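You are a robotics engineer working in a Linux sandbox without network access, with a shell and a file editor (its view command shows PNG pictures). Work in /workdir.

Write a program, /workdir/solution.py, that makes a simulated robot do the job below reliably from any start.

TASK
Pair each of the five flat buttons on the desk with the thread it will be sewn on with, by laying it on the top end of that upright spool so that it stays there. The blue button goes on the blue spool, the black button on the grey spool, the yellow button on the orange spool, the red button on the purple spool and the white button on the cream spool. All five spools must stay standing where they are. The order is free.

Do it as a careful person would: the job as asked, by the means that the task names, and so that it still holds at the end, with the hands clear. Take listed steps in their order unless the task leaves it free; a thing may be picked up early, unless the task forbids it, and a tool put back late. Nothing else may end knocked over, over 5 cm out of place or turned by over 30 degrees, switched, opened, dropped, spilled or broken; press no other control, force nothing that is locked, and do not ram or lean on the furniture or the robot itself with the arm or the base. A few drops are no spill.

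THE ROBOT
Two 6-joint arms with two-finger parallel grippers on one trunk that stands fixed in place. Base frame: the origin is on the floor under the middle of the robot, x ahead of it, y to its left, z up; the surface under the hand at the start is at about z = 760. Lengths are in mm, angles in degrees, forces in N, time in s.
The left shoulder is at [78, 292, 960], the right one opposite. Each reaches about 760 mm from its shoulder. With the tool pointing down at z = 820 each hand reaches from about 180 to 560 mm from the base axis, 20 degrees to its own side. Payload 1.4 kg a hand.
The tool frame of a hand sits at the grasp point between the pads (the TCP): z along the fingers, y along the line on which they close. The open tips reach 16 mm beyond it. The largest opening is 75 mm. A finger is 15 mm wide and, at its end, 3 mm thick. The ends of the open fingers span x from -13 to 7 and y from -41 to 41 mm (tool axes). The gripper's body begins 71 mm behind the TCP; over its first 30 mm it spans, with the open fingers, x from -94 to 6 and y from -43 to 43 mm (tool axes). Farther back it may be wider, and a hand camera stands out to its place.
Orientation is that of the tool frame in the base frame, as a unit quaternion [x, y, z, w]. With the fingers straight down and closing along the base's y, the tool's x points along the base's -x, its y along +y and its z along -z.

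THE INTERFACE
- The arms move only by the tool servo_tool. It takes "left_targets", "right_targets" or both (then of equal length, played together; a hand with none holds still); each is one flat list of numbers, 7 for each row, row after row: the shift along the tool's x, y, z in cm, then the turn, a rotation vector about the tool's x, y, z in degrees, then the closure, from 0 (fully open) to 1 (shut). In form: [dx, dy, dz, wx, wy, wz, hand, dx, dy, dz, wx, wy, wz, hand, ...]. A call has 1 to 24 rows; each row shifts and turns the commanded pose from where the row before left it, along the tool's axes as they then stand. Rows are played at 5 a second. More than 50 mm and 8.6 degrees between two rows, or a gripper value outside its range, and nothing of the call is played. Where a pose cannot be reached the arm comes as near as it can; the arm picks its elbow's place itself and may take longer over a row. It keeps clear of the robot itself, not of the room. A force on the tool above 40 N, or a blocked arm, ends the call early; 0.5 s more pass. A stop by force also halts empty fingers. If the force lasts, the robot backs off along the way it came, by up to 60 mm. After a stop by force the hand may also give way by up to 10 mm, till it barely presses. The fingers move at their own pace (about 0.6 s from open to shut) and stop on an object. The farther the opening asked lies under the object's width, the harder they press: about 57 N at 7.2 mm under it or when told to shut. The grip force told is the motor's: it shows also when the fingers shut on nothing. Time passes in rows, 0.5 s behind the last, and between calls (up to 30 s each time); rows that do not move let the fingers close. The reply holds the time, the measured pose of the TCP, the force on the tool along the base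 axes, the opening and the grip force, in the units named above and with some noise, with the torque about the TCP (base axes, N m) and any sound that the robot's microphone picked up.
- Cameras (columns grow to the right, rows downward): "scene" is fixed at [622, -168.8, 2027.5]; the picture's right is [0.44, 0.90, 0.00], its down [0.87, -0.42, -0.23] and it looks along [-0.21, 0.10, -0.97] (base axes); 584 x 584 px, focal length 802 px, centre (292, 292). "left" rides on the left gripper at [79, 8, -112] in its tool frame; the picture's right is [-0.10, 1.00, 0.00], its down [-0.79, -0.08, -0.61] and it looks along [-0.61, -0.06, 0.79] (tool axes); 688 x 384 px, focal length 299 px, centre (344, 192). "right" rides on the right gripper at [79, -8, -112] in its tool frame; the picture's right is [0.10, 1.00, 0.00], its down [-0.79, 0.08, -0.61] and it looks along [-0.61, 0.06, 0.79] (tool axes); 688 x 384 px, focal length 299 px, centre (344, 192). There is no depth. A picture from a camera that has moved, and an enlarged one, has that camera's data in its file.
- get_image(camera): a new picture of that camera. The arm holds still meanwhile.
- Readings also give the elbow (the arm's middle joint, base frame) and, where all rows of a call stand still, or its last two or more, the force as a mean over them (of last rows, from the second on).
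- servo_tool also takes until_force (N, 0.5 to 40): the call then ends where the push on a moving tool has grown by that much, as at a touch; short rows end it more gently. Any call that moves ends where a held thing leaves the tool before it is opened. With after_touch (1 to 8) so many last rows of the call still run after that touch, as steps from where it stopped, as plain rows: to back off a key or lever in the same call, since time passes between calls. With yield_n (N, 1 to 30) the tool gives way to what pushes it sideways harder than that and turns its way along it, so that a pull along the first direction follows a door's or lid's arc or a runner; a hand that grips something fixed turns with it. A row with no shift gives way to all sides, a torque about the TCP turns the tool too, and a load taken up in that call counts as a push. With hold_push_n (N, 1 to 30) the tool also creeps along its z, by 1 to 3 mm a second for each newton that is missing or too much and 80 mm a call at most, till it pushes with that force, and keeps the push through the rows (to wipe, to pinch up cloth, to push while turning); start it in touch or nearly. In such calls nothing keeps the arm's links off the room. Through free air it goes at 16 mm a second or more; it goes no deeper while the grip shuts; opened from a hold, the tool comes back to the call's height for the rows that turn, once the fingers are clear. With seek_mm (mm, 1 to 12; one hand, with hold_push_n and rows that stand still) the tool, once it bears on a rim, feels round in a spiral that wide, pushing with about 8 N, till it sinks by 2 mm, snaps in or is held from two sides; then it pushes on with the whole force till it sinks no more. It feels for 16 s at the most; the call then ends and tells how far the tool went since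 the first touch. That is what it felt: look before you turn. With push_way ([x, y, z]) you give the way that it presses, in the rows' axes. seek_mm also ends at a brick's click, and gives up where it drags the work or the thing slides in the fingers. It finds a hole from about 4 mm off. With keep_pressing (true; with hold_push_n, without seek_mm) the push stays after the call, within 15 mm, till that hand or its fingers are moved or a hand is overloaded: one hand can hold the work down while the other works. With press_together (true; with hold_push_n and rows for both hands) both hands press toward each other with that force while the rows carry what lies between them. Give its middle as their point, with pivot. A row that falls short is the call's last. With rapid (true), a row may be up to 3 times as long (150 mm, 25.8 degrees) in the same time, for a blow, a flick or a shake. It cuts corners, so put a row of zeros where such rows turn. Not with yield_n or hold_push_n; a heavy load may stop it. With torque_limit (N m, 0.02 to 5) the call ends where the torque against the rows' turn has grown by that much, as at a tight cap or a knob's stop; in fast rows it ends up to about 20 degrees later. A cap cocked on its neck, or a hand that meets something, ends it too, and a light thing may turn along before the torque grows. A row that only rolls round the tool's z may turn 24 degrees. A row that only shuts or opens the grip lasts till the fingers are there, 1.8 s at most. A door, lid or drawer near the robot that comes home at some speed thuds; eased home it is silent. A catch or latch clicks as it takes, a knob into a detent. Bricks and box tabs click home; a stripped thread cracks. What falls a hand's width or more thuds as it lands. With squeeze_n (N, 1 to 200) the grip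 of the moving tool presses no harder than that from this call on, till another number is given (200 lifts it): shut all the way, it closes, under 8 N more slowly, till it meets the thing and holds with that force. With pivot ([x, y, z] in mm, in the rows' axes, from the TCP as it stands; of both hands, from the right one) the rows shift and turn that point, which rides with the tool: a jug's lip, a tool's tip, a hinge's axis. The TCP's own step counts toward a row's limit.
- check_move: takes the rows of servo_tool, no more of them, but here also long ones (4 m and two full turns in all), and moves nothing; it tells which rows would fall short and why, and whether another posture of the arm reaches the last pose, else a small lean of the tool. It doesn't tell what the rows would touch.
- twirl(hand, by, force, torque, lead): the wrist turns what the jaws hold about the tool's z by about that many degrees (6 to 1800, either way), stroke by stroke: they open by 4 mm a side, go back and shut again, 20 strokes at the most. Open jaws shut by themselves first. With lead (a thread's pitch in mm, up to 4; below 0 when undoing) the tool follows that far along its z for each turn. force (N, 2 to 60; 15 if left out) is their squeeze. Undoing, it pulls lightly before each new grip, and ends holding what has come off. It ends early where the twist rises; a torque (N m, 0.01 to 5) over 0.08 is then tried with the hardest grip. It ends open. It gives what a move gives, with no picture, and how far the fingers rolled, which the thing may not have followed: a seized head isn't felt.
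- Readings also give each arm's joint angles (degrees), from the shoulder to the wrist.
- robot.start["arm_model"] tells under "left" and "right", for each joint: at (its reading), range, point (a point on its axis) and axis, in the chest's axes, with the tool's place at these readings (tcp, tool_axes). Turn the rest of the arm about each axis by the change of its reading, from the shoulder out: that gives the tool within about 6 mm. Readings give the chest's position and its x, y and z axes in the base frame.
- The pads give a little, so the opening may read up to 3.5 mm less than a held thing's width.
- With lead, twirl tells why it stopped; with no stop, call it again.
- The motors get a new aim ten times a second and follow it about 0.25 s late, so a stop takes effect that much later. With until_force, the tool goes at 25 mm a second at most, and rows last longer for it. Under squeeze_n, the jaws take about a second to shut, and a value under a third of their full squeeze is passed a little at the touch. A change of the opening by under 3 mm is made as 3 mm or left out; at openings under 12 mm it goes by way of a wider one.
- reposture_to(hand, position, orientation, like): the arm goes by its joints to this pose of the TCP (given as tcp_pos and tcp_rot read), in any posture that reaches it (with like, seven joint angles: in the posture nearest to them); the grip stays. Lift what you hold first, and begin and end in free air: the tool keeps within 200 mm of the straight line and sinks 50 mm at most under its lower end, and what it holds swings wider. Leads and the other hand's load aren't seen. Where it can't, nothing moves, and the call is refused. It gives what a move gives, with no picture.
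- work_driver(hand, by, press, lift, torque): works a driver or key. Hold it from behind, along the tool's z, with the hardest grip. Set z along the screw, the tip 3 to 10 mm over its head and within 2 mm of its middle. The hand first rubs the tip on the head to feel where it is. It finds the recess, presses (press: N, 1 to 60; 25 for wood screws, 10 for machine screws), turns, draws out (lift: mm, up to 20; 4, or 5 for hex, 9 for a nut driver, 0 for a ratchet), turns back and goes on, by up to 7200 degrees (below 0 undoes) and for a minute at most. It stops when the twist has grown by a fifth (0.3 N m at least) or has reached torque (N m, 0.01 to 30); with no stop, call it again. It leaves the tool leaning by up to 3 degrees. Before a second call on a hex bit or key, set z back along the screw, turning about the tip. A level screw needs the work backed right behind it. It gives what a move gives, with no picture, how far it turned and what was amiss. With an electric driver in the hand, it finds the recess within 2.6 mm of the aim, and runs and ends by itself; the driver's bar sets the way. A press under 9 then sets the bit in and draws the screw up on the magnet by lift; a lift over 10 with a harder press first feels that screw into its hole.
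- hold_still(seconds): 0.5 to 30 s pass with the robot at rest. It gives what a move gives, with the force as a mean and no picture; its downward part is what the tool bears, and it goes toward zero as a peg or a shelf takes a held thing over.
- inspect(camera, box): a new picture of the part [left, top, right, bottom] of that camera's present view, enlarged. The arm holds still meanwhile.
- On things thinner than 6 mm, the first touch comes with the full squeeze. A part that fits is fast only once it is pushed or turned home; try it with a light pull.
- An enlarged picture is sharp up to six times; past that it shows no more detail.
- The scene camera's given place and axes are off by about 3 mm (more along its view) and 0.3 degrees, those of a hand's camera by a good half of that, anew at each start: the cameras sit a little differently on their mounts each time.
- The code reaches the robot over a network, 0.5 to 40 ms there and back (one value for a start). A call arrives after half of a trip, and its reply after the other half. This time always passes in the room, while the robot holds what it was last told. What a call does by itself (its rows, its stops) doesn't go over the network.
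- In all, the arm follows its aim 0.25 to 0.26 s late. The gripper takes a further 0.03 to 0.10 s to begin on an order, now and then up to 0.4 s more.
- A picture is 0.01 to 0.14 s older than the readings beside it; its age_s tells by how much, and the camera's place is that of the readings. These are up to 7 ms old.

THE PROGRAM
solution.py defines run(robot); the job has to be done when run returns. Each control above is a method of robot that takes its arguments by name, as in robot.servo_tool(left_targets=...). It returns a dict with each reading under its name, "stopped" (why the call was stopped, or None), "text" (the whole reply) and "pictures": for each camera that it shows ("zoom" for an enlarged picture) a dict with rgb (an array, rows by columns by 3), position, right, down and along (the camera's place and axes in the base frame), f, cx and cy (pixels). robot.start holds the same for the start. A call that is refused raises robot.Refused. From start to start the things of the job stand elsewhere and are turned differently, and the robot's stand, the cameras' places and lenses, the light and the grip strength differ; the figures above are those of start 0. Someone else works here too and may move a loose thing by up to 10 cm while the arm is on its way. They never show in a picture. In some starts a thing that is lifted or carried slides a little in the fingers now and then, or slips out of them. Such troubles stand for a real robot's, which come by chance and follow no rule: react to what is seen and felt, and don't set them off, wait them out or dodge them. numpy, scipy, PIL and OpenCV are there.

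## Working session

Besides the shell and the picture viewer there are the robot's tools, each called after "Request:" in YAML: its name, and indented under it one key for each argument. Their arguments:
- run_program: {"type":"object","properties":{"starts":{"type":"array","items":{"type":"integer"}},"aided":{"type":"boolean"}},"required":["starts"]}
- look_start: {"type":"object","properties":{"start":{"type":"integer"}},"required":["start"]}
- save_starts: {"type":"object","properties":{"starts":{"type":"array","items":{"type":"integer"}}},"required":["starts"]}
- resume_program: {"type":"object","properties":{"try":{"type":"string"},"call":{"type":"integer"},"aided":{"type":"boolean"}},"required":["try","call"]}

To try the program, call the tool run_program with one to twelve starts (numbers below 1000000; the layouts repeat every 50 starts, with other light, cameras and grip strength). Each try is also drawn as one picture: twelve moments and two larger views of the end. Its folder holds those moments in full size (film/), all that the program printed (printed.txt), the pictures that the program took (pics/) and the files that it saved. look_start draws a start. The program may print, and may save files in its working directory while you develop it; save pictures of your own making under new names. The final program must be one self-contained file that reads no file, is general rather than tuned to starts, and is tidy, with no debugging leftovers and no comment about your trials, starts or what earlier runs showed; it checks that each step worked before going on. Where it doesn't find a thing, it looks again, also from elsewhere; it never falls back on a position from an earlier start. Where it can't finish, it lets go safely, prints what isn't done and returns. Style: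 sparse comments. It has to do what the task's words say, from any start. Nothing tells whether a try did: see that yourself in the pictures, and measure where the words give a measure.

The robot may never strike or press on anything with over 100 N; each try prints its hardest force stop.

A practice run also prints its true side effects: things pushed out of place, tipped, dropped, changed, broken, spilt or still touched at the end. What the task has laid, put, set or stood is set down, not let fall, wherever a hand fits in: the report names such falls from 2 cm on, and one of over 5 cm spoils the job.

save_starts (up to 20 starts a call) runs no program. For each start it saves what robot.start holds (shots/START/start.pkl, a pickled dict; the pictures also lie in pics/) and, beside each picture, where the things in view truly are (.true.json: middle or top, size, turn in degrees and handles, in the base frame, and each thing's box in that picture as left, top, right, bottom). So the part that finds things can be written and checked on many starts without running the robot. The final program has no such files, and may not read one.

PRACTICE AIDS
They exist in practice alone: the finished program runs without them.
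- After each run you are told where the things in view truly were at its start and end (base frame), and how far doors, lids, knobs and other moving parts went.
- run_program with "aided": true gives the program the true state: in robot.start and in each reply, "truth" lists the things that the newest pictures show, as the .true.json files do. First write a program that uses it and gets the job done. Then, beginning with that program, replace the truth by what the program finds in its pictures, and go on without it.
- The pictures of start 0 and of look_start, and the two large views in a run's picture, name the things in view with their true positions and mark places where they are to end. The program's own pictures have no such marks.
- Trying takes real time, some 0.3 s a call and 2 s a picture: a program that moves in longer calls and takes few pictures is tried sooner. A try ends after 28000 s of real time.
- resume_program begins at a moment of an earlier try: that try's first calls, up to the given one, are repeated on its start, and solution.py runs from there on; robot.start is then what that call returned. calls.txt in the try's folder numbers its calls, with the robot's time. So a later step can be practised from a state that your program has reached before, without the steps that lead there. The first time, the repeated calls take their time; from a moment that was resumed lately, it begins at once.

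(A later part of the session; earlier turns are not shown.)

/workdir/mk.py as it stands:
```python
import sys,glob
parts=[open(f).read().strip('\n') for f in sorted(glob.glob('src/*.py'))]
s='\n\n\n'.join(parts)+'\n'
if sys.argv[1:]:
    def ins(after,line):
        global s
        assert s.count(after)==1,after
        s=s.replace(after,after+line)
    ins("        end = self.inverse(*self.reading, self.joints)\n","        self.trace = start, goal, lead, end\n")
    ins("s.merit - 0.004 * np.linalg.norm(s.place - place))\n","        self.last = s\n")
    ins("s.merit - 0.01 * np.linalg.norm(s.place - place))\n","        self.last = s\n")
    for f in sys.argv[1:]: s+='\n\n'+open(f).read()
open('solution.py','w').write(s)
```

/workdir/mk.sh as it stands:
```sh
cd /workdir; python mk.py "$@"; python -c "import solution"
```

Request:
run_program:
  starts: [129,127,101,103,107,108,116,123,126,119]
  aided: true

```text
start 129: the program ran to its end; ended at 332 s after 340 calls; force stops 0; side effects: none; picture: runs/028_start129/film.png
truly, at the start (base frame, mm): button middle [369.0, -292.0, 762.0], turned -159.0 degrees; thread spool middle [477.0, -310.0, 789.0], turned 133.0 degrees; button middle [383.0, -206.0, 762.0], turned -72.0 degrees; thread spool middle [498.0, -185.0, 789.0], turned -32.0 degrees; button middle [352.0, -104.0, 762.0], turned -138.0 degrees; thread spool middle [545.0, -105.0, 789.0], turned 149.0 degrees; button middle [334.0, 64.0, 762.0], turned -150.0 degrees; thread spool middle [498.0, 126.0, 789.0], turned -53.0 degrees; button middle [439.0, 212.0, 762.0], turned 35.0 degrees; thread spool middle [470.0, 213.0, 789.0], turned -16.0 degrees; sewing thread middle [635.0, -318.0, 760.0]
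truly, at the end (base frame, mm): button middle [478.0, -310.0, 820.0], turned -156.0 degrees; thread spool middle [477.0, -310.0, 789.0], turned 133.0 degrees; button middle [501.0, -185.0, 820.0], turned -68.0 degrees; thread spool middle [498.0, -185.0, 789.0], turned -32.0 degrees; button middle [545.0, -105.0, 820.0], turned -146.0 degrees; thread spool middle [545.0, -105.0, 789.0], turned 149.0 degrees; button middle [497.0, 127.0, 820.0], turned -138.0 degrees; thread spool middle [498.0, 126.0, 789.0], turned -53.0 degrees; button middle [475.0, 212.0, 820.0], turned 27.0 degrees; thread spool middle [470.0, 213.0, 789.0], turned -16.0 degrees
the cream spool is not where it was; coming in again
end real 529 t 323.6

start 127: the program ran to its end; ended at 339 s after 373 calls; force stops 0; side effects: none; picture: runs/028_start127/film.png
truly, at the start (base frame, mm): button middle [359.0, -327.0, 762.0], turned -126.0 degrees; thread spool middle [515.0, -251.0, 789.0], turned -124.0 degrees; button middle [393.0, -193.0, 762.0], turned 77.0 degrees; thread spool middle [461.0, -166.0, 789.0], turned 144.0 degrees; button middle [432.0, -139.0, 762.0], turned -1.0 degrees; thread spool middle [514.0, -68.0, 789.0], turned 165.0 degrees; button middle [343.0, 85.0, 762.0], turned 74.0 degrees; thread spool middle [449.0, 21.0, 789.0], turned -166.0 degrees; button middle [413.0, 226.0, 762.0], turned -135.0 degrees; thread spool middle [515.0, 190.0, 789.0], turned 105.0 degrees; sewing thread middle [635.0, -318.0, 760.0]; pair of shorts middle [717.0, -96.0, 766.0], its own corners [[639.0, 37.0, 761.0], [625.0, 41.0, 761.0], [655.0, -321.0, 762.0], [605.0, -197.0, 762.0]], 56% lying open; wrist strap middle [626.0, -480.0, 762.0]
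truly, at the end (base frame, mm): button middle [515.0, -251.0, 820.0], turned -114.0 degrees; thread spool middle [515.0, -251.0, 789.0], turned -124.0 degrees; button middle [460.0, -167.0, 820.0], turned 78.0 degrees; thread spool middle [461.0, -166.0, 789.0], turned 144.0 degrees; button middle [514.0, -68.0, 820.0], turned 5.0 degrees; thread spool middle [514.0, -68.0, 789.0], turned 165.0 degrees; button middle [449.0, 21.0, 820.0], turned 76.0 degrees; thread spool middle [449.0, 21.0, 789.0], turned -166.0 degrees; button middle [515.0, 189.0, 820.0], turned -136.0 degrees; thread spool middle [515.0, 190.0, 789.0], turned 105.0 degrees
blue button: the blue button has moved
end real 539 t 332.4

start 101: the program ran to its end; ended at 345 s after 368 calls; force stops 0; side effects: none; picture: runs/028_start101/film.png
truly, at the start (base frame, mm): button middle [517.0, -255.0, 762.0], turned 149.0 degrees; thread spool middle [557.0, -251.0, 789.0], turned -154.0 degrees; button middle [368.0, -188.0, 762.0], turned -144.0 degrees; thread spool middle [540.0, -162.0, 789.0], turned 139.0 degrees; button middle [463.0, -99.0, 762.0], turned -77.0 degrees; thread spool middle [584.0, -59.0, 789.0], turned -128.0 degrees; button middle [355.0, 83.0, 762.0], turned 163.0 degrees; thread spool middle [535.0, 97.0, 789.0], turned 34.0 degrees; button middle [429.0, 266.0, 762.0], turned 146.0 degrees; thread spool middle [553.0, 192.0, 789.0], turned 88.0 degrees
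truly, at the end (base frame, mm): button middle [557.0, -251.0, 820.0], turned 149.0 degrees; thread spool middle [557.0, -251.0, 789.0], turned -154.0 degrees; button middle [540.0, -163.0, 820.0], turned -146.0 degrees; thread spool middle [540.0, -162.0, 789.0], turned 139.0 degrees; button middle [585.0, -58.0, 820.0], turned -78.0 degrees; thread spool middle [584.0, -59.0, 789.0], turned -128.0 degrees; button middle [535.0, 97.0, 820.0], turned 171.0 degrees; thread spool middle [535.0, 97.0, 789.0], turned 34.0 degrees; button middle [557.0, 190.0, 820.0], turned 142.0 degrees; thread spool middle [553.0, 192.0, 789.0], turned 88.0 degrees
end real 522 t 339.8

start 103: the program ran to its end; ended at 347 s after 381 calls; force stops 0; side effects: none; picture: runs/028_start103/film.png
truly, at the start (base frame, mm): button middle [474.0, -359.0, 762.0], turned 33.0 degrees; thread spool middle [582.0, -303.0, 789.0], turned -125.0 degrees; button middle [491.0, -233.0, 762.0], turned -8.0 degrees; thread spool middle [551.0, -177.0, 789.0], turned 91.0 degrees; button middle [487.0, -155.0, 762.0], turned 164.0 degrees; thread spool middle [581.0, -76.0, 789.0], turned 101.0 degrees; button middle [416.0, 15.0, 762.0], turned -165.0 degrees; thread spool middle [517.0, 47.0, 789.0], turned -163.0 degrees; button middle [476.0, 169.0, 762.0], turned 27.0 degrees; thread spool middle [536.0, 129.0, 789.0], turned 77.0 degrees
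truly, at the end (base frame, mm): button middle [582.0, -302.0, 820.0], turned 42.0 degrees; thread spool middle [582.0, -303.0, 789.0], turned -124.0 degrees; button middle [551.0, -177.0, 820.0], turned -5.0 degrees; thread spool middle [551.0, -177.0, 789.0], turned 91.0 degrees; button middle [583.0, -76.0, 820.0], turned 167.0 degrees; thread spool middle [581.0, -76.0, 789.0], turned 101.0 degrees; button middle [517.0, 47.0, 820.0], turned -159.0 degrees; thread spool middle [517.0, 47.0, 789.0], turned -163.0 degrees; button middle [536.0, 129.0, 820.0], turned 26.0 degrees; thread spool middle [536.0, 129.0, 789.0], turned 77.0 degrees
blue button: the blue button has moved
end real 539 t 342.3

start 107: the program ran to its end; ended at 292 s after 317 calls; force stops 0; side effects: none; picture: runs/028_start107/film.png
truly, at the start (base frame, mm): button middle [356.0, -203.0, 762.0], turned -125.0 degrees; thread spool middle [545.0, -197.0, 789.0], turned 153.0 degrees; button middle [419.0, -115.0, 762.0], turned 23.0 degrees; thread spool middle [529.0, -90.0, 789.0], turned -54.0 degrees; button middle [468.0, -62.0, 762.0], turned -73.0 degrees; thread spool middle [541.0, 13.0, 789.0], turned -173.0 degrees; button middle [477.0, 144.0, 762.0], turned 153.0 degrees; thread spool middle [565.0, 177.0, 789.0], turned -78.0 degrees; button middle [484.0, 325.0, 762.0], turned -177.0 degrees; thread spool middle [535.0, 246.0, 789.0], turned 113.0 degrees; sewing thread middle [685.0, -268.0, 760.0]
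truly, at the end (base frame, mm): button middle [545.0, -197.0, 820.0], turned -129.0 degrees; thread spool middle [545.0, -197.0, 789.0], turned 153.0 degrees; button middle [532.0, -90.0, 820.0], turned 15.0 degrees; thread spool middle [529.0, -90.0, 789.0], turned -54.0 degrees; button middle [541.0, 13.0, 820.0], turned -66.0 degrees; thread spool middle [541.0, 13.0, 789.0], turned -173.0 degrees; button middle [566.0, 178.0, 820.0], turned 158.0 degrees; thread spool middle [565.0, 177.0, 789.0], turned -78.0 degrees; button middle [535.0, 246.0, 820.0], turned 176.0 degrees; thread spool middle [535.0, 246.0, 789.0], turned 113.0 degrees
end real 450 t 286.4

start 108: the program ran to its end; ended at 360 s after 389 calls; force stops 0; side effects: none; picture: runs/028_start108/film.png
truly, at the start (base frame, mm): button middle [457.0, -296.0, 762.0], turned -37.0 degrees; thread spool middle [578.0, -213.0, 789.0], turned -175.0 degrees; button middle [413.0, -179.0, 762.0], turned 14.0 degrees; thread spool middle [558.0, -135.0, 789.0], turned 97.0 degrees; button middle [437.0, -106.0, 762.0], turned -87.0 degrees; thread spool middle [580.0, -63.0, 789.0], turned 130.0 degrees; button middle [494.0, 69.0, 762.0], turned -77.0 degrees; thread spool middle [543.0, 92.0, 789.0], turned 101.0 degrees; button middle [462.0, 228.0, 762.0], turned 21.0 degrees; thread spool middle [518.0, 206.0, 789.0], turned -52.0 degrees
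truly, at the end (base frame, mm): button middle [578.0, -214.0, 820.0], turned -25.0 degrees; thread spool middle [578.0, -213.0, 789.0], turned -175.0 degrees; button middle [558.0, -135.0, 820.0], turned 13.0 degrees; thread spool middle [558.0, -135.0, 789.0], turned 97.0 degrees; button middle [579.0, -64.0, 820.0], turned -89.0 degrees; thread spool middle [580.0, -63.0, 789.0], turned 130.0 degrees; button middle [544.0, 93.0, 820.0], turned -73.0 degrees; thread spool middle [543.0, 92.0, 789.0], turned 101.0 degrees; button middle [519.0, 206.0, 820.0], turned 20.0 degrees; thread spool middle [518.0, 206.0, 789.0], turned -52.0 degrees
blue button: the blue button has moved
end real 547 t 353.2

start 116: the program ran to its end; ended at 309 s after 374 calls; force stops 0; side effects: none; picture: runs/028_start116/film.png
truly, at the start (base frame, mm): button middle [471.0, -196.0, 762.0], turned -125.0 degrees; thread spool middle [550.0, -217.0, 789.0], turned -1.0 degrees; button middle [397.0, -89.0, 762.0], turned -148.0 degrees; thread spool middle [530.0, -87.0, 789.0], turned -123.0 degrees; button middle [450.0, -50.0, 762.0], turned -90.0 degrees; thread spool middle [584.0, 50.0, 789.0], turned -132.0 degrees; button middle [455.0, 165.0, 762.0], turned 40.0 degrees; thread spool middle [517.0, 176.0, 789.0], turned 71.0 degrees; button middle [494.0, 254.0, 762.0], turned 67.0 degrees; thread spool middle [520.0, 284.0, 789.0], turned 99.0 degrees; sewing thread middle [685.0, -268.0, 760.0]; wrist strap middle [676.0, -430.0, 762.0]
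truly, at the end (base frame, mm): button middle [552.0, -218.0, 820.0], turned -121.0 degrees; thread spool middle [550.0, -217.0, 789.0], turned -1.0 degrees; button middle [528.0, -88.0, 820.0], turned -152.0 degrees; thread spool middle [530.0, -87.0, 789.0], turned -123.0 degrees; button middle [586.0, 50.0, 820.0], turned -79.0 degrees; thread spool middle [584.0, 50.0, 789.0], turned -132.0 degrees; button middle [517.0, 176.0, 820.0], turned 42.0 degrees; thread spool middle [517.0, 176.0, 789.0], turned 71.0 degrees; button middle [520.0, 283.0, 820.0], turned 38.0 degrees; thread spool middle [520.0, 284.0, 789.0], turned 99.0 degrees
end real 481 t 303.0

start 123: the program ran to its end; ended at 321 s after 357 calls; force stops 0; side effects: none; picture: runs/028_start123/film.png
truly, at the start (base frame, mm): button middle [481.0, -218.0, 762.0], turned 46.0 degrees; thread spool middle [543.0, -199.0, 789.0], turned 29.0 degrees; button middle [405.0, -133.0, 762.0], turned -83.0 degrees; thread spool middle [510.0, -75.0, 789.0], turned -134.0 degrees; button middle [428.0, -48.0, 762.0], turned 102.0 degrees; thread spool middle [583.0, 19.0, 789.0], turned 121.0 degrees; button middle [421.0, 178.0, 762.0], turned 60.0 degrees; thread spool middle [553.0, 137.0, 789.0], turned 66.0 degrees; button middle [450.0, 312.0, 762.0], turned 25.0 degrees; thread spool middle [504.0, 313.0, 789.0], turned -59.0 degrees
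truly, at the end (base frame, mm): button middle [542.0, -199.0, 820.0], turned 47.0 degrees; thread spool middle [543.0, -199.0, 789.0], turned 29.0 degrees; button middle [509.0, -77.0, 820.0], turned -83.0 degrees; thread spool middle [510.0, -75.0, 789.0], turned -134.0 degrees; button middle [583.0, 19.0, 820.0], turned 111.0 degrees; thread spool middle [583.0, 19.0, 789.0], turned 121.0 degrees; button middle [553.0, 136.0, 820.0], turned 61.0 degrees; thread spool middle [553.0, 137.0, 789.0], turned 66.0 degrees; button middle [505.0, 313.0, 820.0], turned 27.0 degrees; thread spool middle [504.0, 313.0, 789.0], turned -59.0 degrees
end real 488 t 315.3

start 126: the program ran to its end; ended at 334 s after 363 calls; force stops 0; side effects: none; picture: runs/028_start126/film.png
truly, at the start (base frame, mm): button middle [407.0, -289.0, 762.0], turned -81.0 degrees; thread spool middle [547.0, -267.0, 789.0], turned -85.0 degrees; button middle [426.0, -198.0, 762.0], turned 97.0 degrees; thread spool middle [533.0, -138.0, 789.0], turned 110.0 degrees; button middle [439.0, -114.0, 762.0], turned 74.0 degrees; thread spool middle [581.0, -17.0, 789.0], turned -100.0 degrees; button middle [392.0, 71.0, 762.0], turned -68.0 degrees; thread spool middle [534.0, 150.0, 789.0], turned 133.0 degrees; button middle [434.0, 197.0, 762.0], turned 83.0 degrees; thread spool middle [505.0, 220.0, 789.0], turned 155.0 degrees; sewing thread middle [685.0, -318.0, 760.0]
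truly, at the end (base frame, mm): button middle [546.0, -266.0, 820.0], turned -79.0 degrees; thread spool middle [547.0, -267.0, 789.0], turned -85.0 degrees; button middle [532.0, -138.0, 820.0], turned 99.0 degrees; thread spool middle [533.0, -138.0, 789.0], turned 110.0 degrees; button middle [581.0, -16.0, 820.0], turned 67.0 degrees; thread spool middle [581.0, -17.0, 789.0], turned -101.0 degrees; button middle [533.0, 150.0, 820.0], turned -58.0 degrees; thread spool middle [534.0, 150.0, 789.0], turned 133.0 degrees; button middle [507.0, 220.0, 820.0], turned 86.0 degrees; thread spool middle [505.0, 220.0, 789.0], turned 154.0 degrees
end real 506 t 328.2

start 119: the program ran to its end; ended at 340 s after 363 calls; force stops 0; side effects: none; picture: runs/028_start119/film.png
truly, at the start (base frame, mm): button middle [421.0, -342.0, 762.0], turned 46.0 degrees; thread spool middle [531.0, -284.0, 789.0], turned -135.0 degrees; button middle [441.0, -219.0, 762.0], turned -73.0 degrees; thread spool middle [504.0, -209.0, 789.0], turned 25.0 degrees; button middle [462.0, -153.0, 762.0], turned 143.0 degrees; thread spool middle [567.0, -72.0, 789.0], turned -134.0 degrees; button middle [396.0, 93.0, 762.0], turned 0.0 degrees; thread spool middle [483.0, 12.0, 789.0], turned 59.0 degrees; button middle [447.0, 204.0, 762.0], turned 117.0 degrees; thread spool middle [579.0, 120.0, 789.0], turned 41.0 degrees
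truly, at the end (base frame, mm): button middle [534.0, -283.0, 820.0], turned 52.0 degrees; thread spool middle [531.0, -284.0, 789.0], turned -135.0 degrees; button middle [506.0, -211.0, 820.0], turned -73.0 degrees; thread spool middle [504.0, -209.0, 789.0], turned 25.0 degrees; button middle [567.0, -72.0, 820.0], turned 145.0 degrees; thread spool middle [567.0, -72.0, 789.0], turned -134.0 degrees; button middle [484.0, 12.0, 820.0], turned 9.0 degrees; thread spool middle [483.0, 12.0, 789.0], turned 59.0 degrees; button middle [579.0, 122.0, 820.0], turned 117.0 degrees; thread spool middle [579.0, 120.0, 789.0], turned 41.0 degrees
white button: the white button has moved
end real 533 t 334.8
```

```bash
cd /workdir && sh mk.sh && md5sum solution.py && python t38.py 28 | head -12
```

```text
05f955b320fd64a9b1e55c5a39266e8b  solution.py
33 50 50 mean [ 0.46 -0.09] sd [1.41 0.78] max [5.08 2.21]
blue 10 [0.39 0.09] [1.19 0.73]
grey 10 [ 0.16 -0.71] [1.72 0.72]
orange 10 [0.42 0.1 ] [0.94 0.48]
purple 10 [0.05 0.23] [0.67 0.63]
cream 10 [ 1.3  -0.16] [1.81 0.89]
[(42, 0.0, 'blue', '028_start101'), (42, -0.2, 'grey', '028_start101'), (37, 1.2, 'orange', '028_start101'), (42, 0.0, 'purple', '028_start101'), (42, 4.2, 'cream', '028_start101'), (42, 0.0, 'grey', '028_start103'), (36, 1.9, 'orange', '028_start103'), (42, 0.0, 'purple', '028_start103'), (42, 0.0, 'cream', '028_start103'), (42, 0.0, 'blue', '028_start103'), (42, 0.0, 'blue', '028_start107'), (42, 2.9, 'grey', '028_start107'), (36, 0.0, 'orange', '028_start107'), (42, 0.9, 'purple', '028_start107'), (42, 0.0, 'cream', '028_start107'), (36, 0.0, 'grey', '028_start108'), (42, -1.2, 'orange', '028_start108'), (42, 0.7, 'purple', '028_start108'), (36, 1.0, 'cream', '028_start108'), (42, -0.1, 'blue', '028_start108'),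 (42, 1.9, 'blue', '028_start116'), (42, -2.2, 'grey', '028_start116'), (36, 1.9, 'orange', '028_start116'), (42, 0.0, 'purple', '028_start116'), (42, 0.0, 'cream', '028_start116'), (42, 3.0, 'blue', '028_start119'), (42, 1.8, 'grey', '028_start119'), (36, 0.0, 'orange', '028_start119'), (42, 0.9, 'purple', '028_start119'), (42, -0.4, 'cream', '028_start119'), (36, -1.0, 'blue', '028_start123'), (42, -1.5, 'grey', '028_start123'), (42, 0.0, 'orange', '028_start123'), (36, 0.2, 'purple', '028_start123'), (42, 1.0, 'cream', '028_start123'), (42, -1.0, 'blue', '028_start126'), (42, -1.0, 'grey', '028_start126'), (36, 0.3, 'orange', '028_start126'), (42, -1.0, 'purple', '028_start126'), (42, 2.0, 'cream', '028_start126'), (42, -1.2, 'grey', '028_start127'), (42, 0.0, 'orange', '028_start127'), (36, 0.0, 'purple', '028_start127'), (42, 0.1, 'cream', '028_start127'), (36, 0.0, 'blue', '028_start127'), (36, 1.0, 'blue', '028_start129'), (42, 3.0, 'grey', '028_start129'), (42, 0.0, 'orange', '028_start129'), (36, -1.2, 'purple', '028_start129'), (42, 5.1, 'cream', '028_start129')]
```

```bash
cd /workdir && md5sum solution.py && wc -l solution.py src/* && cat t39.py && python t39.py 28 27 2>&1 | tail -130
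```

```text
05f955b320fd64a9b1e55c5a39266e8b  solution.py
  1180 solution.py
   106 src/a_head.py
   253 src/b_vision.py
    75 src/c_find.py
   264 src/d_arm.py
   131 src/e_map.py
   353 src/f_job.py
  2362 total
from lg import *
def things(e):
    T=e['truth']; return T['things'] if isinstance(T,dict) else T
def find(e,name,p,zmin=0):
    c=[np.array(t['centre']) for t in things(e) if t['name']==name and apart(t['centre'],p)<28 and t['centre'][2]>zmin]
    return c[0] if c else None
rows=[]
for f in sorted(glob.glob('runs/*/log.pkl')):
    if not int(sys.argv[1])<=int(f[5:8]): continue
    L=pickle.load(open(f,'rb'))
    for i in range(2,len(L)-1):
        h,a,b=L[i-1],L[i],L[i+1]
        if a['held'] is not None and b['held'] is None and b['truth'] and len(b['args'])==2 and abs(b['args'][0][2]-LAID)<.01 and len(h['args'])==2 and h['args'][1]==48:
            z=a['rot'][:,2]; y=a['rot'][:,1]; fw=unit(np.cross(y,UP)); tilt=np.degrees(np.arctan2(z@fw,-z[2]))
            if tilt<float(sys.argv[2]): continue
            p=b['args'][0]; sp=find(b,'thread spool',p); b0=find(a,'button',p,810); b1=find(b,'button',p,810)
            if sp is None or b0 is None or b1 is None: continue
            key=[k for k,q in a['places'].items() if k[0]=='spool' and apart(q,p)<3][0]
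            held=a['tcp']+a['rot']@a['held'][0]; ax=a['rot']@a['held'][1]
            vs=view_of(a); s=measure(vs,'spool',a['places'][key],reach=2.5,depth=0.0125)
            vh=view_of(h); m=max([measure(vh,'button',held,turn(q*y)@ax,9,0.05,8) for q in (0,-5,5)],key=lambda s:s.merit)
            ray=unit(held-vh.eye)
            # first fit in the grip
            j=i
            while L[j-1]['held'] is not None: j-=1
            rows.append((tilt,(b0-sp)@fw,b0[2]-820,(b1-sp)@fw,(held-s.place)@fw,(held-s.place)[2]-1.9,(m.place-held)@ray,(s.place-a['places'][key])@ray,a['held'][0][0],a['held'][0][2],(a['held'][0]-L[j]['held'][0])@(a['rot'].T@ray),lean(ax),m.merit))
            print(f[5:-8].ljust(13),key[1].ljust(6),np.array(rows[-1]).round(1))
print('tilt trueFw trueUp afterFw | believedFw believedUp | heldfit-held spoolfit-map | heldx heldz drift lean merit')
pickle.dump(rows,open('rel.pkl','wb'))
028_start101  blue   [42.2  0.1  1.   0.  -0.9  1.5  0.4  0.4  5.9 14.7  0.1  0.5  0.6]
028_start101  grey   [42.  -0.2  1.  -0.2 -0.3  1.5  5.3  0.3  7.1 14.2 -0.4  0.4  0.6]
028_start101  orange [36.5  1.2  0.   1.2 -0.3  0.5  3.   0.9  5.2 15.5 -0.1  0.9  0.6]
028_start101  purple [41.7  0.   1.   0.  -0.4  1.3 -5.1  0.   5.3 15.1  0.2  1.7  0.6]
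028_start101  cream  [42.5  4.2  1.   4.2  1.2  2.2 -1.8  0.6  3.5 16.4  0.5  1.2  0.6]
028_start103  grey   [41.8  0.   1.   0.  -0.1  0.5 -3.4 -0.1  8.1 13.6 -0.8  0.9  0.7]
028_start103  orange [36.1  1.9  1.   1.9  1.9  0.7 -0.2 -0.9  5.1 15.4  0.1  0.5  0.5]
028_start103  purple [41.8  0.   0.   0.  -0.6 -0.  -4.2  0.4  6.1 15.1 -0.5  0.5  0.7]
028_start103  cream  [41.9  0.   0.   0.  -0.5  0.7 -1.   0.3  5.6 14.5  0.5  0.5  0.6]
028_start103  blue   [42.   0.   0.   0.  -0.2  0.  -3.7  0.1  6.4 14.6 -0.3  0.4  0.7]
028_start107  blue   [42.1  0.   2.   0.  -0.8  2.  -1.5 -0.1  4.6 15.6  0.3  1.5  0.6]
028_start107  grey   [41.9  2.9  0.   2.9 -0.5  1.   0.3 -0.   6.6 13.7  0.4  1.6  0.6]
028_start107  orange [36.1  0.   2.   0.  -0.5  2.   9.6 -0.   5.7 15.2 -0.2  2.2  0.5]
028_start107  purple [42.2  0.9  1.   0.9 -0.1  0.9 -6.5 -0.2  4.7 16.1 -0.2  0.2  0.6]
028_start107  cream  [42.1  0.   1.   0.  -0.7  1.9 -0.4 -0.4  4.7 15.2  0.6  0.4  0.6]
028_start108  grey   [36.   0.   1.   0.   0.2  1.1 -2.9 -0.4  5.7 14.9  0.2  0.   0.6]
028_start108  orange [42.1 -1.2  0.  -1.2  1.1 -1.1 16.  -1.   5.  17.6  3.2  1.   0.6]
028_start108  purple [41.8  0.7  1.   0.7  0.4  1.5 -0.4 -0.5  5.3 15.2  0.1  2.2  0.6]
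028_start108  cream  [35.8  1.   1.   1.  -0.5  1.9 -1.1 -0.3  4.4 15.4  0.7  0.9  0.6]
028_start108  blue   [42.1 -0.1  2.  -0.1 -0.3  2.2 -1.1 -0.6  5.7 14.9  0.   0.5  0.6]
028_start116  blue   [42.1  2.9  0.   1.9 -0.7  1.3 -3.7  0.3  4.8 14.5  1.2  0.4  0.6]
028_start116  grey   [41.9 -2.2  0.  -2.2 -1.5  0.3 -3.5  0.1  5.9 15.2 -0.4  1.1  0.6]
028_start116  orange [36.3  1.9  1.   1.9  0.9  2.   4.5 -0.1  5.4 15.   0.4  2.9  0.5]
028_start116  purple [42.   0.   1.   0.  -0.4  1.  -2.6  0.   6.  15.2 -0.4  0.9  0.6]
028_start116  cream  [42.3  0.   2.   0.  -0.4  2.2 -0.7 -0.4  5.3 15.4 -0.   1.7  0.6]
028_start119  blue   [42.   3.   0.   3.  -0.4  0.9 -1.1 -0.5  8.3 14.1 -3.7  0.5  0.7]
028_start119  grey   [42.1  1.8  1.   1.8  0.4  1.  -1.8 -0.4  8.1 13.6 -0.8  1.3  0.6]
028_start119  orange [36.1  0.   1.   0.   0.7  1.5  0.6 -0.6  5.3 15.1  0.2  2.   0.5]
028_start119  purple [42.   0.9  2.   0.9 -0.7  2.3 -3.4 -0.2  4.  15.9  0.5  0.7  0.5]
028_start119  cream  [41.6 -0.4  0.  -0.4 -0.4  0.4 -0.9 -0.7  4.7 15.3  0.5  0.8  0.6]
028_start123  blue   [35.9 -1.   2.  -1.  -0.8  2.   1.  -0.2  4.7 16.1 -0.3  0.9  0.6]
028_start123  grey   [42.3 -1.5  0.  -1.5 -0.7 -0.3 -3.4 -0.2  5.6 15.8 -0.7  0.3  0.6]
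028_start123  orange [41.8  0.   1.   0.  -0.7  1.4 -5.  -0.1  4.1 15.8  0.5  1.6  0.6]
028_start123  purple [35.7  0.2  0.   0.2 -0.9  0.1 -1.1 -0.2  6.1 14.6  0.2  0.4  0.6]
028_start123  cream  [41.8  1.   2.   1.   0.5  2.6  1.8 -0.3  4.4 15.1  0.9  0.9  0.6]
028_start126  blue   [41.6 -1.   1.  -1.  -1.8  1.7 -3.3  0.   5.6 15.2 -0.2  0.4  0.7]
028_start126  grey   [41.6 -1.   0.  -1.  -1.7  0.7 -2.7 -0.4  6.3 14.2  0.2  1.5  0.6]
028_start126  orange [35.7  0.   0.   0.3 -1.3  0.2  9.9 -0.7  3.4 16.   0.9  1.2  0.6]
028_start126  purple [42.3 -1.   0.  -1.   0.1  0.1 -3.8 -0.4  6.7 14.6 -0.5  0.9  0.6]
028_start126  cream  [42.2  2.   1.   2.   0.8  1.9 -1.4 -0.7  5.1 15.1  0.4  0.4  0.6]
028_start127  grey   [41.9 -1.2  2.  -1.2 -1.7  2.  -2.4  0.3  5.7 15.7 -0.7  0.2  0.5]
028_start127  orange [42.   0.   2.   0.  -0.9  2.  -4.5 -0.   6.3 14.5 -0.1  0.2  0.5]
028_start127  purple [36.   0.   1.   0.  -0.6  1.3 -1.8 -0.5  5.7 15.9 -1.2  0.6  0.6]
028_start127  cream  [41.8 -1.   1.   0.1 -0.8  1.2 -1.5 -0.   3.9 16.1  0.5  0.3  0.5]
028_start127  blue   [35.9  0.   0.   0.  -1.3  0.5 -2.1  0.7  7.7 14.4 -1.1  0.7  0.7]
028_start129  blue   [36.2  1.   0.   1.  -0.6  1.   4.4 -0.1  4.2 15.5  0.8  0.1  0.6]
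028_start129  grey   [42.   3.   0.   3.   1.3  0.3 -2.2 -1.   4.9 14.7  0.9  0.9  0.6]
028_start129  orange [42.   0.   0.   0.  -0.5 -0.3  0.4 -0.8  6.1 15.1 -0.5  1.5  0.6]
028_start129  purple [35.7 -1.2  0.  -1.2 -0.8 -0.1 -1.8 -0.1  5.7 15.2 -0.2  0.4  0.6]
028_start129  cream  [42.   5.1  0.   5.1  1.3  1.4  0.5 -0.9  4.2 15.4  0.8  2.1  0.6]
tilt trueFw trueUp afterFw | believedFw believedUp | heldfit-held spoolfit-map | heldx heldz drift lean merit
```

```bash
cd /workdir && cat src/f_job.py
```

```text
def hand_points(opening):
    """Points all over the underside of the fingers, the palm and the camera, from between the tips."""
    def fill(corners):
        a, b = (corners[i] for i in np.triu_indices(len(corners), 1))
        return np.vstack([a + share * (b - a) for share in np.linspace(0, 1, 9)])

    parts = [finger(corners, side, opening) for corners in (FINGER_END, FINGER_ROOT) for side in (-1, 1)]
    return np.unique(np.vstack([fill(part) for part in parts + [PALM[:4], CAMERA]]), axis=0) - TIP


class Job:
    def __init__(self, robot):
        self.arms = [Arm(robot, side) for side in ("left", "right")]
        self.desk = Desk(robot)
        self.body = np.vstack([hand_points(gap) for gap in (2 * BUTTON_RADIUS, RELEASE_GAP)])
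        self.confirmed = set()  # laid buttons that a hand has seen since anything was last handled
        self.setbacks = Setback, robot.Refused

    # Looking

    def look_at(self, arm, key, place, level):
        """A close look at one thing; tells whether it is there."""
        reach = min(6 + 2 * np.sqrt(np.diag(arm.doubt)[:3].max()), 22)
        middle, span = (place, 34 + 2 * reach) if key[0] == "button" else (place - 22 * UP, 70 + 2 * reach)
        view = arm.look(middle, span)
        fits = [measure(view, key[0], place, reach=r, depth=r / 200) for r in (2.5, reach)]
        s = max(fits, key=lambda s: s.sound + s.merit - 0.004 * np.linalg.norm(s.place - place))
        s.colour, s.level = colour_of(view, s), level
        if not s.sound:
            return False
        if key not in self.desk.places or np.linalg.norm(s.place - self.desk.places[key]) > 12:
            if s.support[0] < 0.75 or s.colour is None or not has_colour(s, key):
                return False
        return key in self.desk.register(arm, {key: s}, sure=True)

    def look_around(self, arm, place, wanted=None):
        """A wide look from the hand, and a close one at what matters and seems out of place; returns what was found."""
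        seen = self.desk.identify(sightings(arm.look(), square(place, 200), raised=True), 20)
        for name in filter(self.desk.paired, PAIRS):
            seen.pop(("spool", PAIRS[name]), None)
        from_hand = {key: arm.to_tool(s.place) for key, s in seen.items()}
        found = self.desk.register(arm, seen, sure=False)
        for key, s in seen.items():
            if key not in found and (key == wanted or key in self.desk.lost or s.level > LEVEL["button"]):
                if self.look_at(arm, key, arm.to_map(from_hand[key]), s.level):
                    found.add(key)
        return found

    def fix_on(self, arm, key):
        """Measures the hand against a thing that should be where the map has it."""
        place = self.desk.places[key]
        if not (self.look_at(arm, key, place, place[2]) or key in self.look_around(arm, place, key)):
            self.desk.lost.add(key)
            raise Setback(f"the {key[1]} {key[0]} is not where it was")
        self.expect(key, place)

    def expect(self, key, place):
        if np.linalg.norm(self.desk.places[key] - place) > 10:
            raise Setback(f"the {key[1]} {key[0]} has moved")

    def check_colour(self, arm, key):
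        """Glare can mislead the scene camera, so the hand has the last word on a button's colour."""
        view = arm.look(self.desk.places[key], 64)
        colour = colour_of(view, measure(view, "button", self.desk.places[key]))
        if colour is None:
            raise Setback(f"the {key[1]} button is hidden")
        loose = [("button", name) for name in PAIRS if not self.desk.paired(name)]
        likeliest = min(loose + [key], key=lambda other: colour_cost(colour, other))
        if likeliest != key:
            self.desk.rename(key, likeliest)
            raise Setback(f"what seemed to be the {key[1]} button is the {likeliest[1]} one")

    def view_from(self, arm, place, wanted=None):
        """Looks at a place from a little short of it, high above the spools."""
        heading = 0.6 * arm.bearing(place)
        for tilt, back in [(5, 90), (5, 50), (5, 10), (20, 90), (35, 110), (45, 180)]:
            rotation = attitude(heading, tilt)
            spot = at_height(place - back * turn([0, 0, heading])[:, 0], TRAVEL_HEIGHT + 8)
            if (spot[0] > 250 or back == 10) and arm.posture(TIP, spot, rotation) is not None:
                for other in self.arms:
                    if other is not arm:
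                        other.park()
                arm.rise()
                arm.travel(TIP, spot, rotation)
                if not arm.calibrated and arm.gap == FULL_OPENING:
                    arm.calibrate()
                return self.look_around(arm, place, wanted)
        return set()

    def search(self, key, arm=None, most=16):
        """Looks for a lost thing with the hands' cameras, first near where it was."""
        spots = [np.array([x, y, DESK]) for x in (340, 470, 600) for y in range(-360, 361, 180)]
        if key in self.desk.places:
            last = self.desk.places[key]
            spots = [last] + sorted(spots, key=lambda spot: apart(spot, last))
        for spot in spots[:most]:
            if key in self.desk.lost:
                self.view_from(arm or self.arms[int(spot[1] < 0)], spot)
        if key in self.desk.lost:
            raise Setback(f"the {key[1]} {key[0]} cannot be found")

    # Planning

    def best_heading(self, arm, key, place, tilt):
        """Cost and heading of the roomiest way to bring the fingertips to a place at a thing."""
        usual, options = 0.6 * arm.bearing(place), []
        line_of_sight = np.linspace(0, 1, 20)[:, None] * (arm.camera_place - TIP)
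        for heading in usual + np.arange(-80, 81, 8):
            room, sight = (self.desk.clearance(place + points @ attitude(heading, tilt).T, key)
                           for points in (self.body, line_of_sight))
            if room > 1:
                cost = max(15 - room, 0) ** 2 + 5 * max(11 - sight, 0) + ((heading - usual) / 12) ** 2
                options.append((cost, heading))
        least, best = np.inf, None
        for cost, heading in sorted(options):
            if cost < least:
                cost += arm.strain(place, attitude(heading, tilt))
            if cost < least and arm.clears_trunk(place, attitude(heading, tilt)):
                least, best = cost, heading
        return least, best

    def plan(self, name, arms):
        """Arm, tilt and heading to pick a button; the tilt stays, so it must reach the spool too."""
        button, spool = ("button", name), ("spool", PAIRS[name])
        top, spot = self.desk.places[spool], at_height(self.desk.places[button], DESK)
        least, best = np.inf, None
        for arm in sorted(arms, key=lambda arm: apart(top, arm.joint_points[0])):
            for tilt in (12, 18, 6, 24, 0, 30, 36, 42):
                cost = ((tilt - 12) / 5) ** 2 + apart(top, arm.joint_points[0]) / 10
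                if cost < least:
                    cost += self.best_heading(arm, spool, top, tilt)[0]
                if cost < least:
                    more, heading = self.best_heading(arm, button, spot, tilt)
                    if cost + more < least:
                        least, best = cost + more, (arm, tilt, heading)
        if best is None:
            raise Setback(f"no hand can get at the {name} button and reach its spool")
        return best

    # Handling

    def offset(self, arm, key, point):
        return arm.to_map(point) - self.desk.places[key]

    def home_in(self, arm, key, point, rotation, height, within):
        """Brings a point of the tool to a height over a thing, by sight."""
        for attempt in range(8):
            arm.step(point, self.desk.places[key] + height * UP, rotation)
            self.fix_on(arm, key)
            miss = self.offset(arm, key, point) - height * UP
            if max(np.linalg.norm(miss[:2]) / within, abs(miss[2]) / (2 + 0.1 * height)) < 1 + 0.15 * attempt:
                return
        raise Setback(f"the {arm.side} hand does not settle over the {key[1]} {key[0]}")

    def check_hold(self, arm, lifted=True):
        """Measures where the button sits between the fingers."""
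        if not 18 < arm.opening < 23:
            raise Setback("the fingers do not hold the button by its rim")
        view = arm.look(arm.to_map(arm.held[0]), 48, masked=False)
        place, axis = arm.to_map(arm.held[0]), arm.rotation @ arm.held[1]
        fits = [measure(view, "button", place, turn(angle * arm.rotation[:, 1]) @ axis, 9, 0.05, 8)
                for angle in (0, -5, 5, -12, 12, -22, 22)]
        s = max(fits, key=lambda s: s.merit - 0.01 * np.linalg.norm(s.place - place))
        if s.sound:
            # The picture tells the direction well and the range poorly: keep the height unless the button has slid.
            ray = unit(s.place - view.eye)
            slid = lifted * 1.5 * max(np.linalg.norm(np.cross(ray, s.place - place)) - 0.8, 0)
            back = (ray * [1, 1, 5]) @ (place - s.place) / ((ray * [1, 1, 5]) @ ray)
            place = s.place + ray * (back - np.clip(back, -slid, slid))
            axis = s.axis if np.linalg.norm(turn_between(axis, s.axis)) > 8 else unit(2 * axis + s.axis)
            arm.held = arm.to_tool(place), arm.rotation.T @ axis

    def pick(self, name):
        key = ("button", name)
        arm = self.plan(name, self.arms)[0]
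        if key not in self.view_from(arm, self.desk.places[key], key):
            self.fix_on(arm, key)
        _, tilt, heading = self.plan(name, [arm])
        rotation = attitude(heading, tilt)
        # The middle of the strip of the leaning pads that is level with the button's rim.
        grip = TIP + attitude(0, tilt).T @ [0.5 + 1.4 / max(np.tan(np.radians(2 * tilt)), 0.35), 0, GRIP_HEIGHT]
        place = at_height(self.desk.places[key], LEVEL["button"])
        self.expect(key, place)
        arm.gap = PICK_GAP
        arm.travel(grip, at_height(place, TRAVEL_HEIGHT), rotation)
        arm.step(grip, at_height(place, LAID + 22), rotation)
        self.look_around(arm, place, key)
        self.expect(key, place)
        if self.desk.clearance(at_height(place, DESK) + self.body @ rotation.T, key) < -1:
            raise Setback(f"there is no room at the {name} button")
        self.home_in(arm, key, grip, rotation, 68, 3)
        self.check_colour(arm, key)
        self.home_in(arm, key, grip, rotation, 35, 2.5)
        for attempt in range(4):
            self.home_in(arm, key, grip, rotation, 10, 1.5)
            arm.touch_down(grip, self.desk.places[key], rotation)
            self.fix_on(arm, key)
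            miss = turn([0, 0, heading]).T @ self.offset(arm, key, grip)
            if np.all(np.abs(miss) < np.array([1.8, 2.5, 2.5]) * (1 + 0.2 * attempt)):
                break
            arm.step(grip, arm.to_map(grip) + 10 * UP, rotation, learn=0)
        else:
            raise Setback(f"the fingers do not come down round the {name} button")
        arm.set_gap(0, squeeze_n=SQUEEZE)
        if not 19.5 < arm.opening < 22.5:
            raise Setback(f"the fingers have not shut on the {name} button")
        place = self.desk.places.pop(key)
        arm.held = arm.to_tool(at_height(place, arm.to_map(grip)[2])) * [1, 0, 1], arm.rotation.T @ UP
        arm.grip = key, place, tilt
        self.check_hold(arm, lifted=False)
        arm.rise()
        self.check_hold(arm)
        return arm

    def level_attitude(self, arm, key):
        """An attitude in which the held button lies about level over a spool, and the fingertips clear the thread."""
        (place, axis), tilt = arm.held, arm.grip[2]
        pitch = np.degrees(np.arctan2(-axis[0], -axis[2]))
        level = pitch if abs(pitch - tilt) > 6 else tilt
        for tilt in np.clip(level + np.array([0, 5, -5, 10, -10]), -5, 45):
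            heading = self.best_heading(arm, key, self.desk.places[key], tilt)[1]
            if heading is not None:
                rotation = attitude(heading, tilt)
                if lean(rotation @ axis) < 12 and (rotation @ (place - TIP))[2] < BUTTON_HALF + 3:
                    return rotation
        raise Setback(f"the {arm.side} hand cannot bring the button level over the {key[1]} spool")

    def lower_onto(self, arm, key):
        """Brings the held button to just above a spool's top."""
        def underside():
            return arm.held[0] - BUTTON_HALF * arm.held[1]

        def check_level():
            self.check_hold(arm)
            if lean(rotation @ arm.held[1]) > 15:
                raise Setback("the button has turned in the fingers")

        self.search(key, arm, most=5)
        rotation = self.level_attitude(arm, key)
        arm.rise()
        place = self.desk.places[key]
        arm.travel(arm.held[0], at_height(place, TRAVEL_HEIGHT), rotation)
        self.look_around(arm, place, key)
        self.expect(key, place)
        check_level()
        self.home_in(arm, key, underside(), rotation, 24, 2)
        for _ in range(4):
            check_level()
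            self.home_in(arm, key, underside(), rotation, 9, 1.3)
            for _ in range(6):
                gap = self.offset(arm, key, underside())[2]
                if gap < 2:
                    break
                arm.step(underside(), self.desk.places[key] + max(gap - 3.5, 1) * UP, rotation)
            check_level()
            self.fix_on(arm, key)
            miss = self.offset(arm, key, underside())
            if np.linalg.norm(miss[:2]) < 2 and miss[2] < 3.2:
                return
            arm.step(TIP, arm.to_map(TIP) + 12 * UP, rotation, learn=0)
        raise Setback(f"the button does not come to rest over the {key[1]} spool")

    def let_go(self, arm, gap, place):
        """Opens the fingers, and enters where the button that they had is to be expected."""
        if arm.held:
            self.desk.places[arm.grip[0]], arm.held = place, None
        arm.set_gap(gap)

    def lay(self, arm, name):
        button, spool = ("button", name), ("spool", PAIRS[name])
        for attempts_left in range(4, -1, -1):
            try:
                self.lower_onto(arm, spool)
                break
            except Setback as setback:
                if not attempts_left or not arm.holding:
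                    raise
                print(f"{setback}; coming in again")
                arm.rise()
        self.let_go(arm, RELEASE_GAP, at_height(self.desk.places[spool], LAID))
        arm.rise()
        self.fix_on(arm, button)

    def put_back(self, arm):
        """Sets the held button down on the desk, where it came from or on a free spot near by."""
        key, origin, tilt = arm.grip
        self.view_from(arm, origin)
        for shift in [(0, 0), *((x, y) for y in (0, 40, -40, 80, -80) for x in (20, -20, 50))]:
            spot = np.r_[origin[:2] + shift, DESK]
            heading = self.best_heading(arm, key, spot, tilt)[1]
            if heading is not None and self.desk.clearance(spot[None], key) > 15:
                break
        else:
            raise Setback("there is no free spot for the button")
        rotation, spot = attitude(heading, tilt), at_height(spot, LEVEL["button"])
        arm.rise()
        arm.travel(arm.held[0], at_height(spot, TRAVEL_HEIGHT), rotation)
        for height in (80, 60, 30, 12):
            arm.step(arm.held[0], spot + height * UP, rotation)
            if height >= 60:
                self.look_around(arm, spot)
        arm.touch_down(arm.held[0], spot, rotation)
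        self.let_go(arm, PICK_GAP, spot)

    def pair(self, name, again):
        button, spool = ("button", name), ("spool", PAIRS[name])
        if again:
            self.desk.lost.add(button)
        self.search(button)
        self.search(spool)
        if self.desk.paired(name):
            self.confirmed.add(name)
        else:
            self.confirmed.clear()
            self.lay(self.pick(name), name)

    def clear_hands(self):
        """Puts down what is held and parks the arms; tells whether the hands are empty."""
        for arm in self.arms:
            for _ in range(3):
                try:
                    if arm.holding:
                        self.put_back(arm)
                    elif arm.gap < PICK_GAP:
                        self.let_go(arm, PICK_GAP, arm.held and arm.grip[1])
                    arm.park()
                    break
                except self.setbacks as setback:
                    print(setback)
        return not any(arm.holding for arm in self.arms)

    def done(self, name):
        return self.desk.paired(name) and (name in self.confirmed or ("button", name) not in self.desk.lost)


def run(robot):
    job = Job(robot)
    tries = dict.fromkeys(PAIRS, 0)
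    while job.clear_hands():
        job.desk.survey()
        waiting = [name for name in PAIRS if not job.done(name) and tries[name] < TRIES]
        if not waiting:
            break
        name = min(waiting, key=lambda name: (job.desk.paired(name), tries[name]))
        tries[name] += 1
        try:
            job.pair(name, again=tries[name] > 1)
        except job.setbacks as setback:
            print(f"{name} button: {setback}")
    for name, spool in PAIRS.items():
        print(f"the {name} button {'lies' if job.done(name) else 'is NOT'} on the {spool} spool")
```

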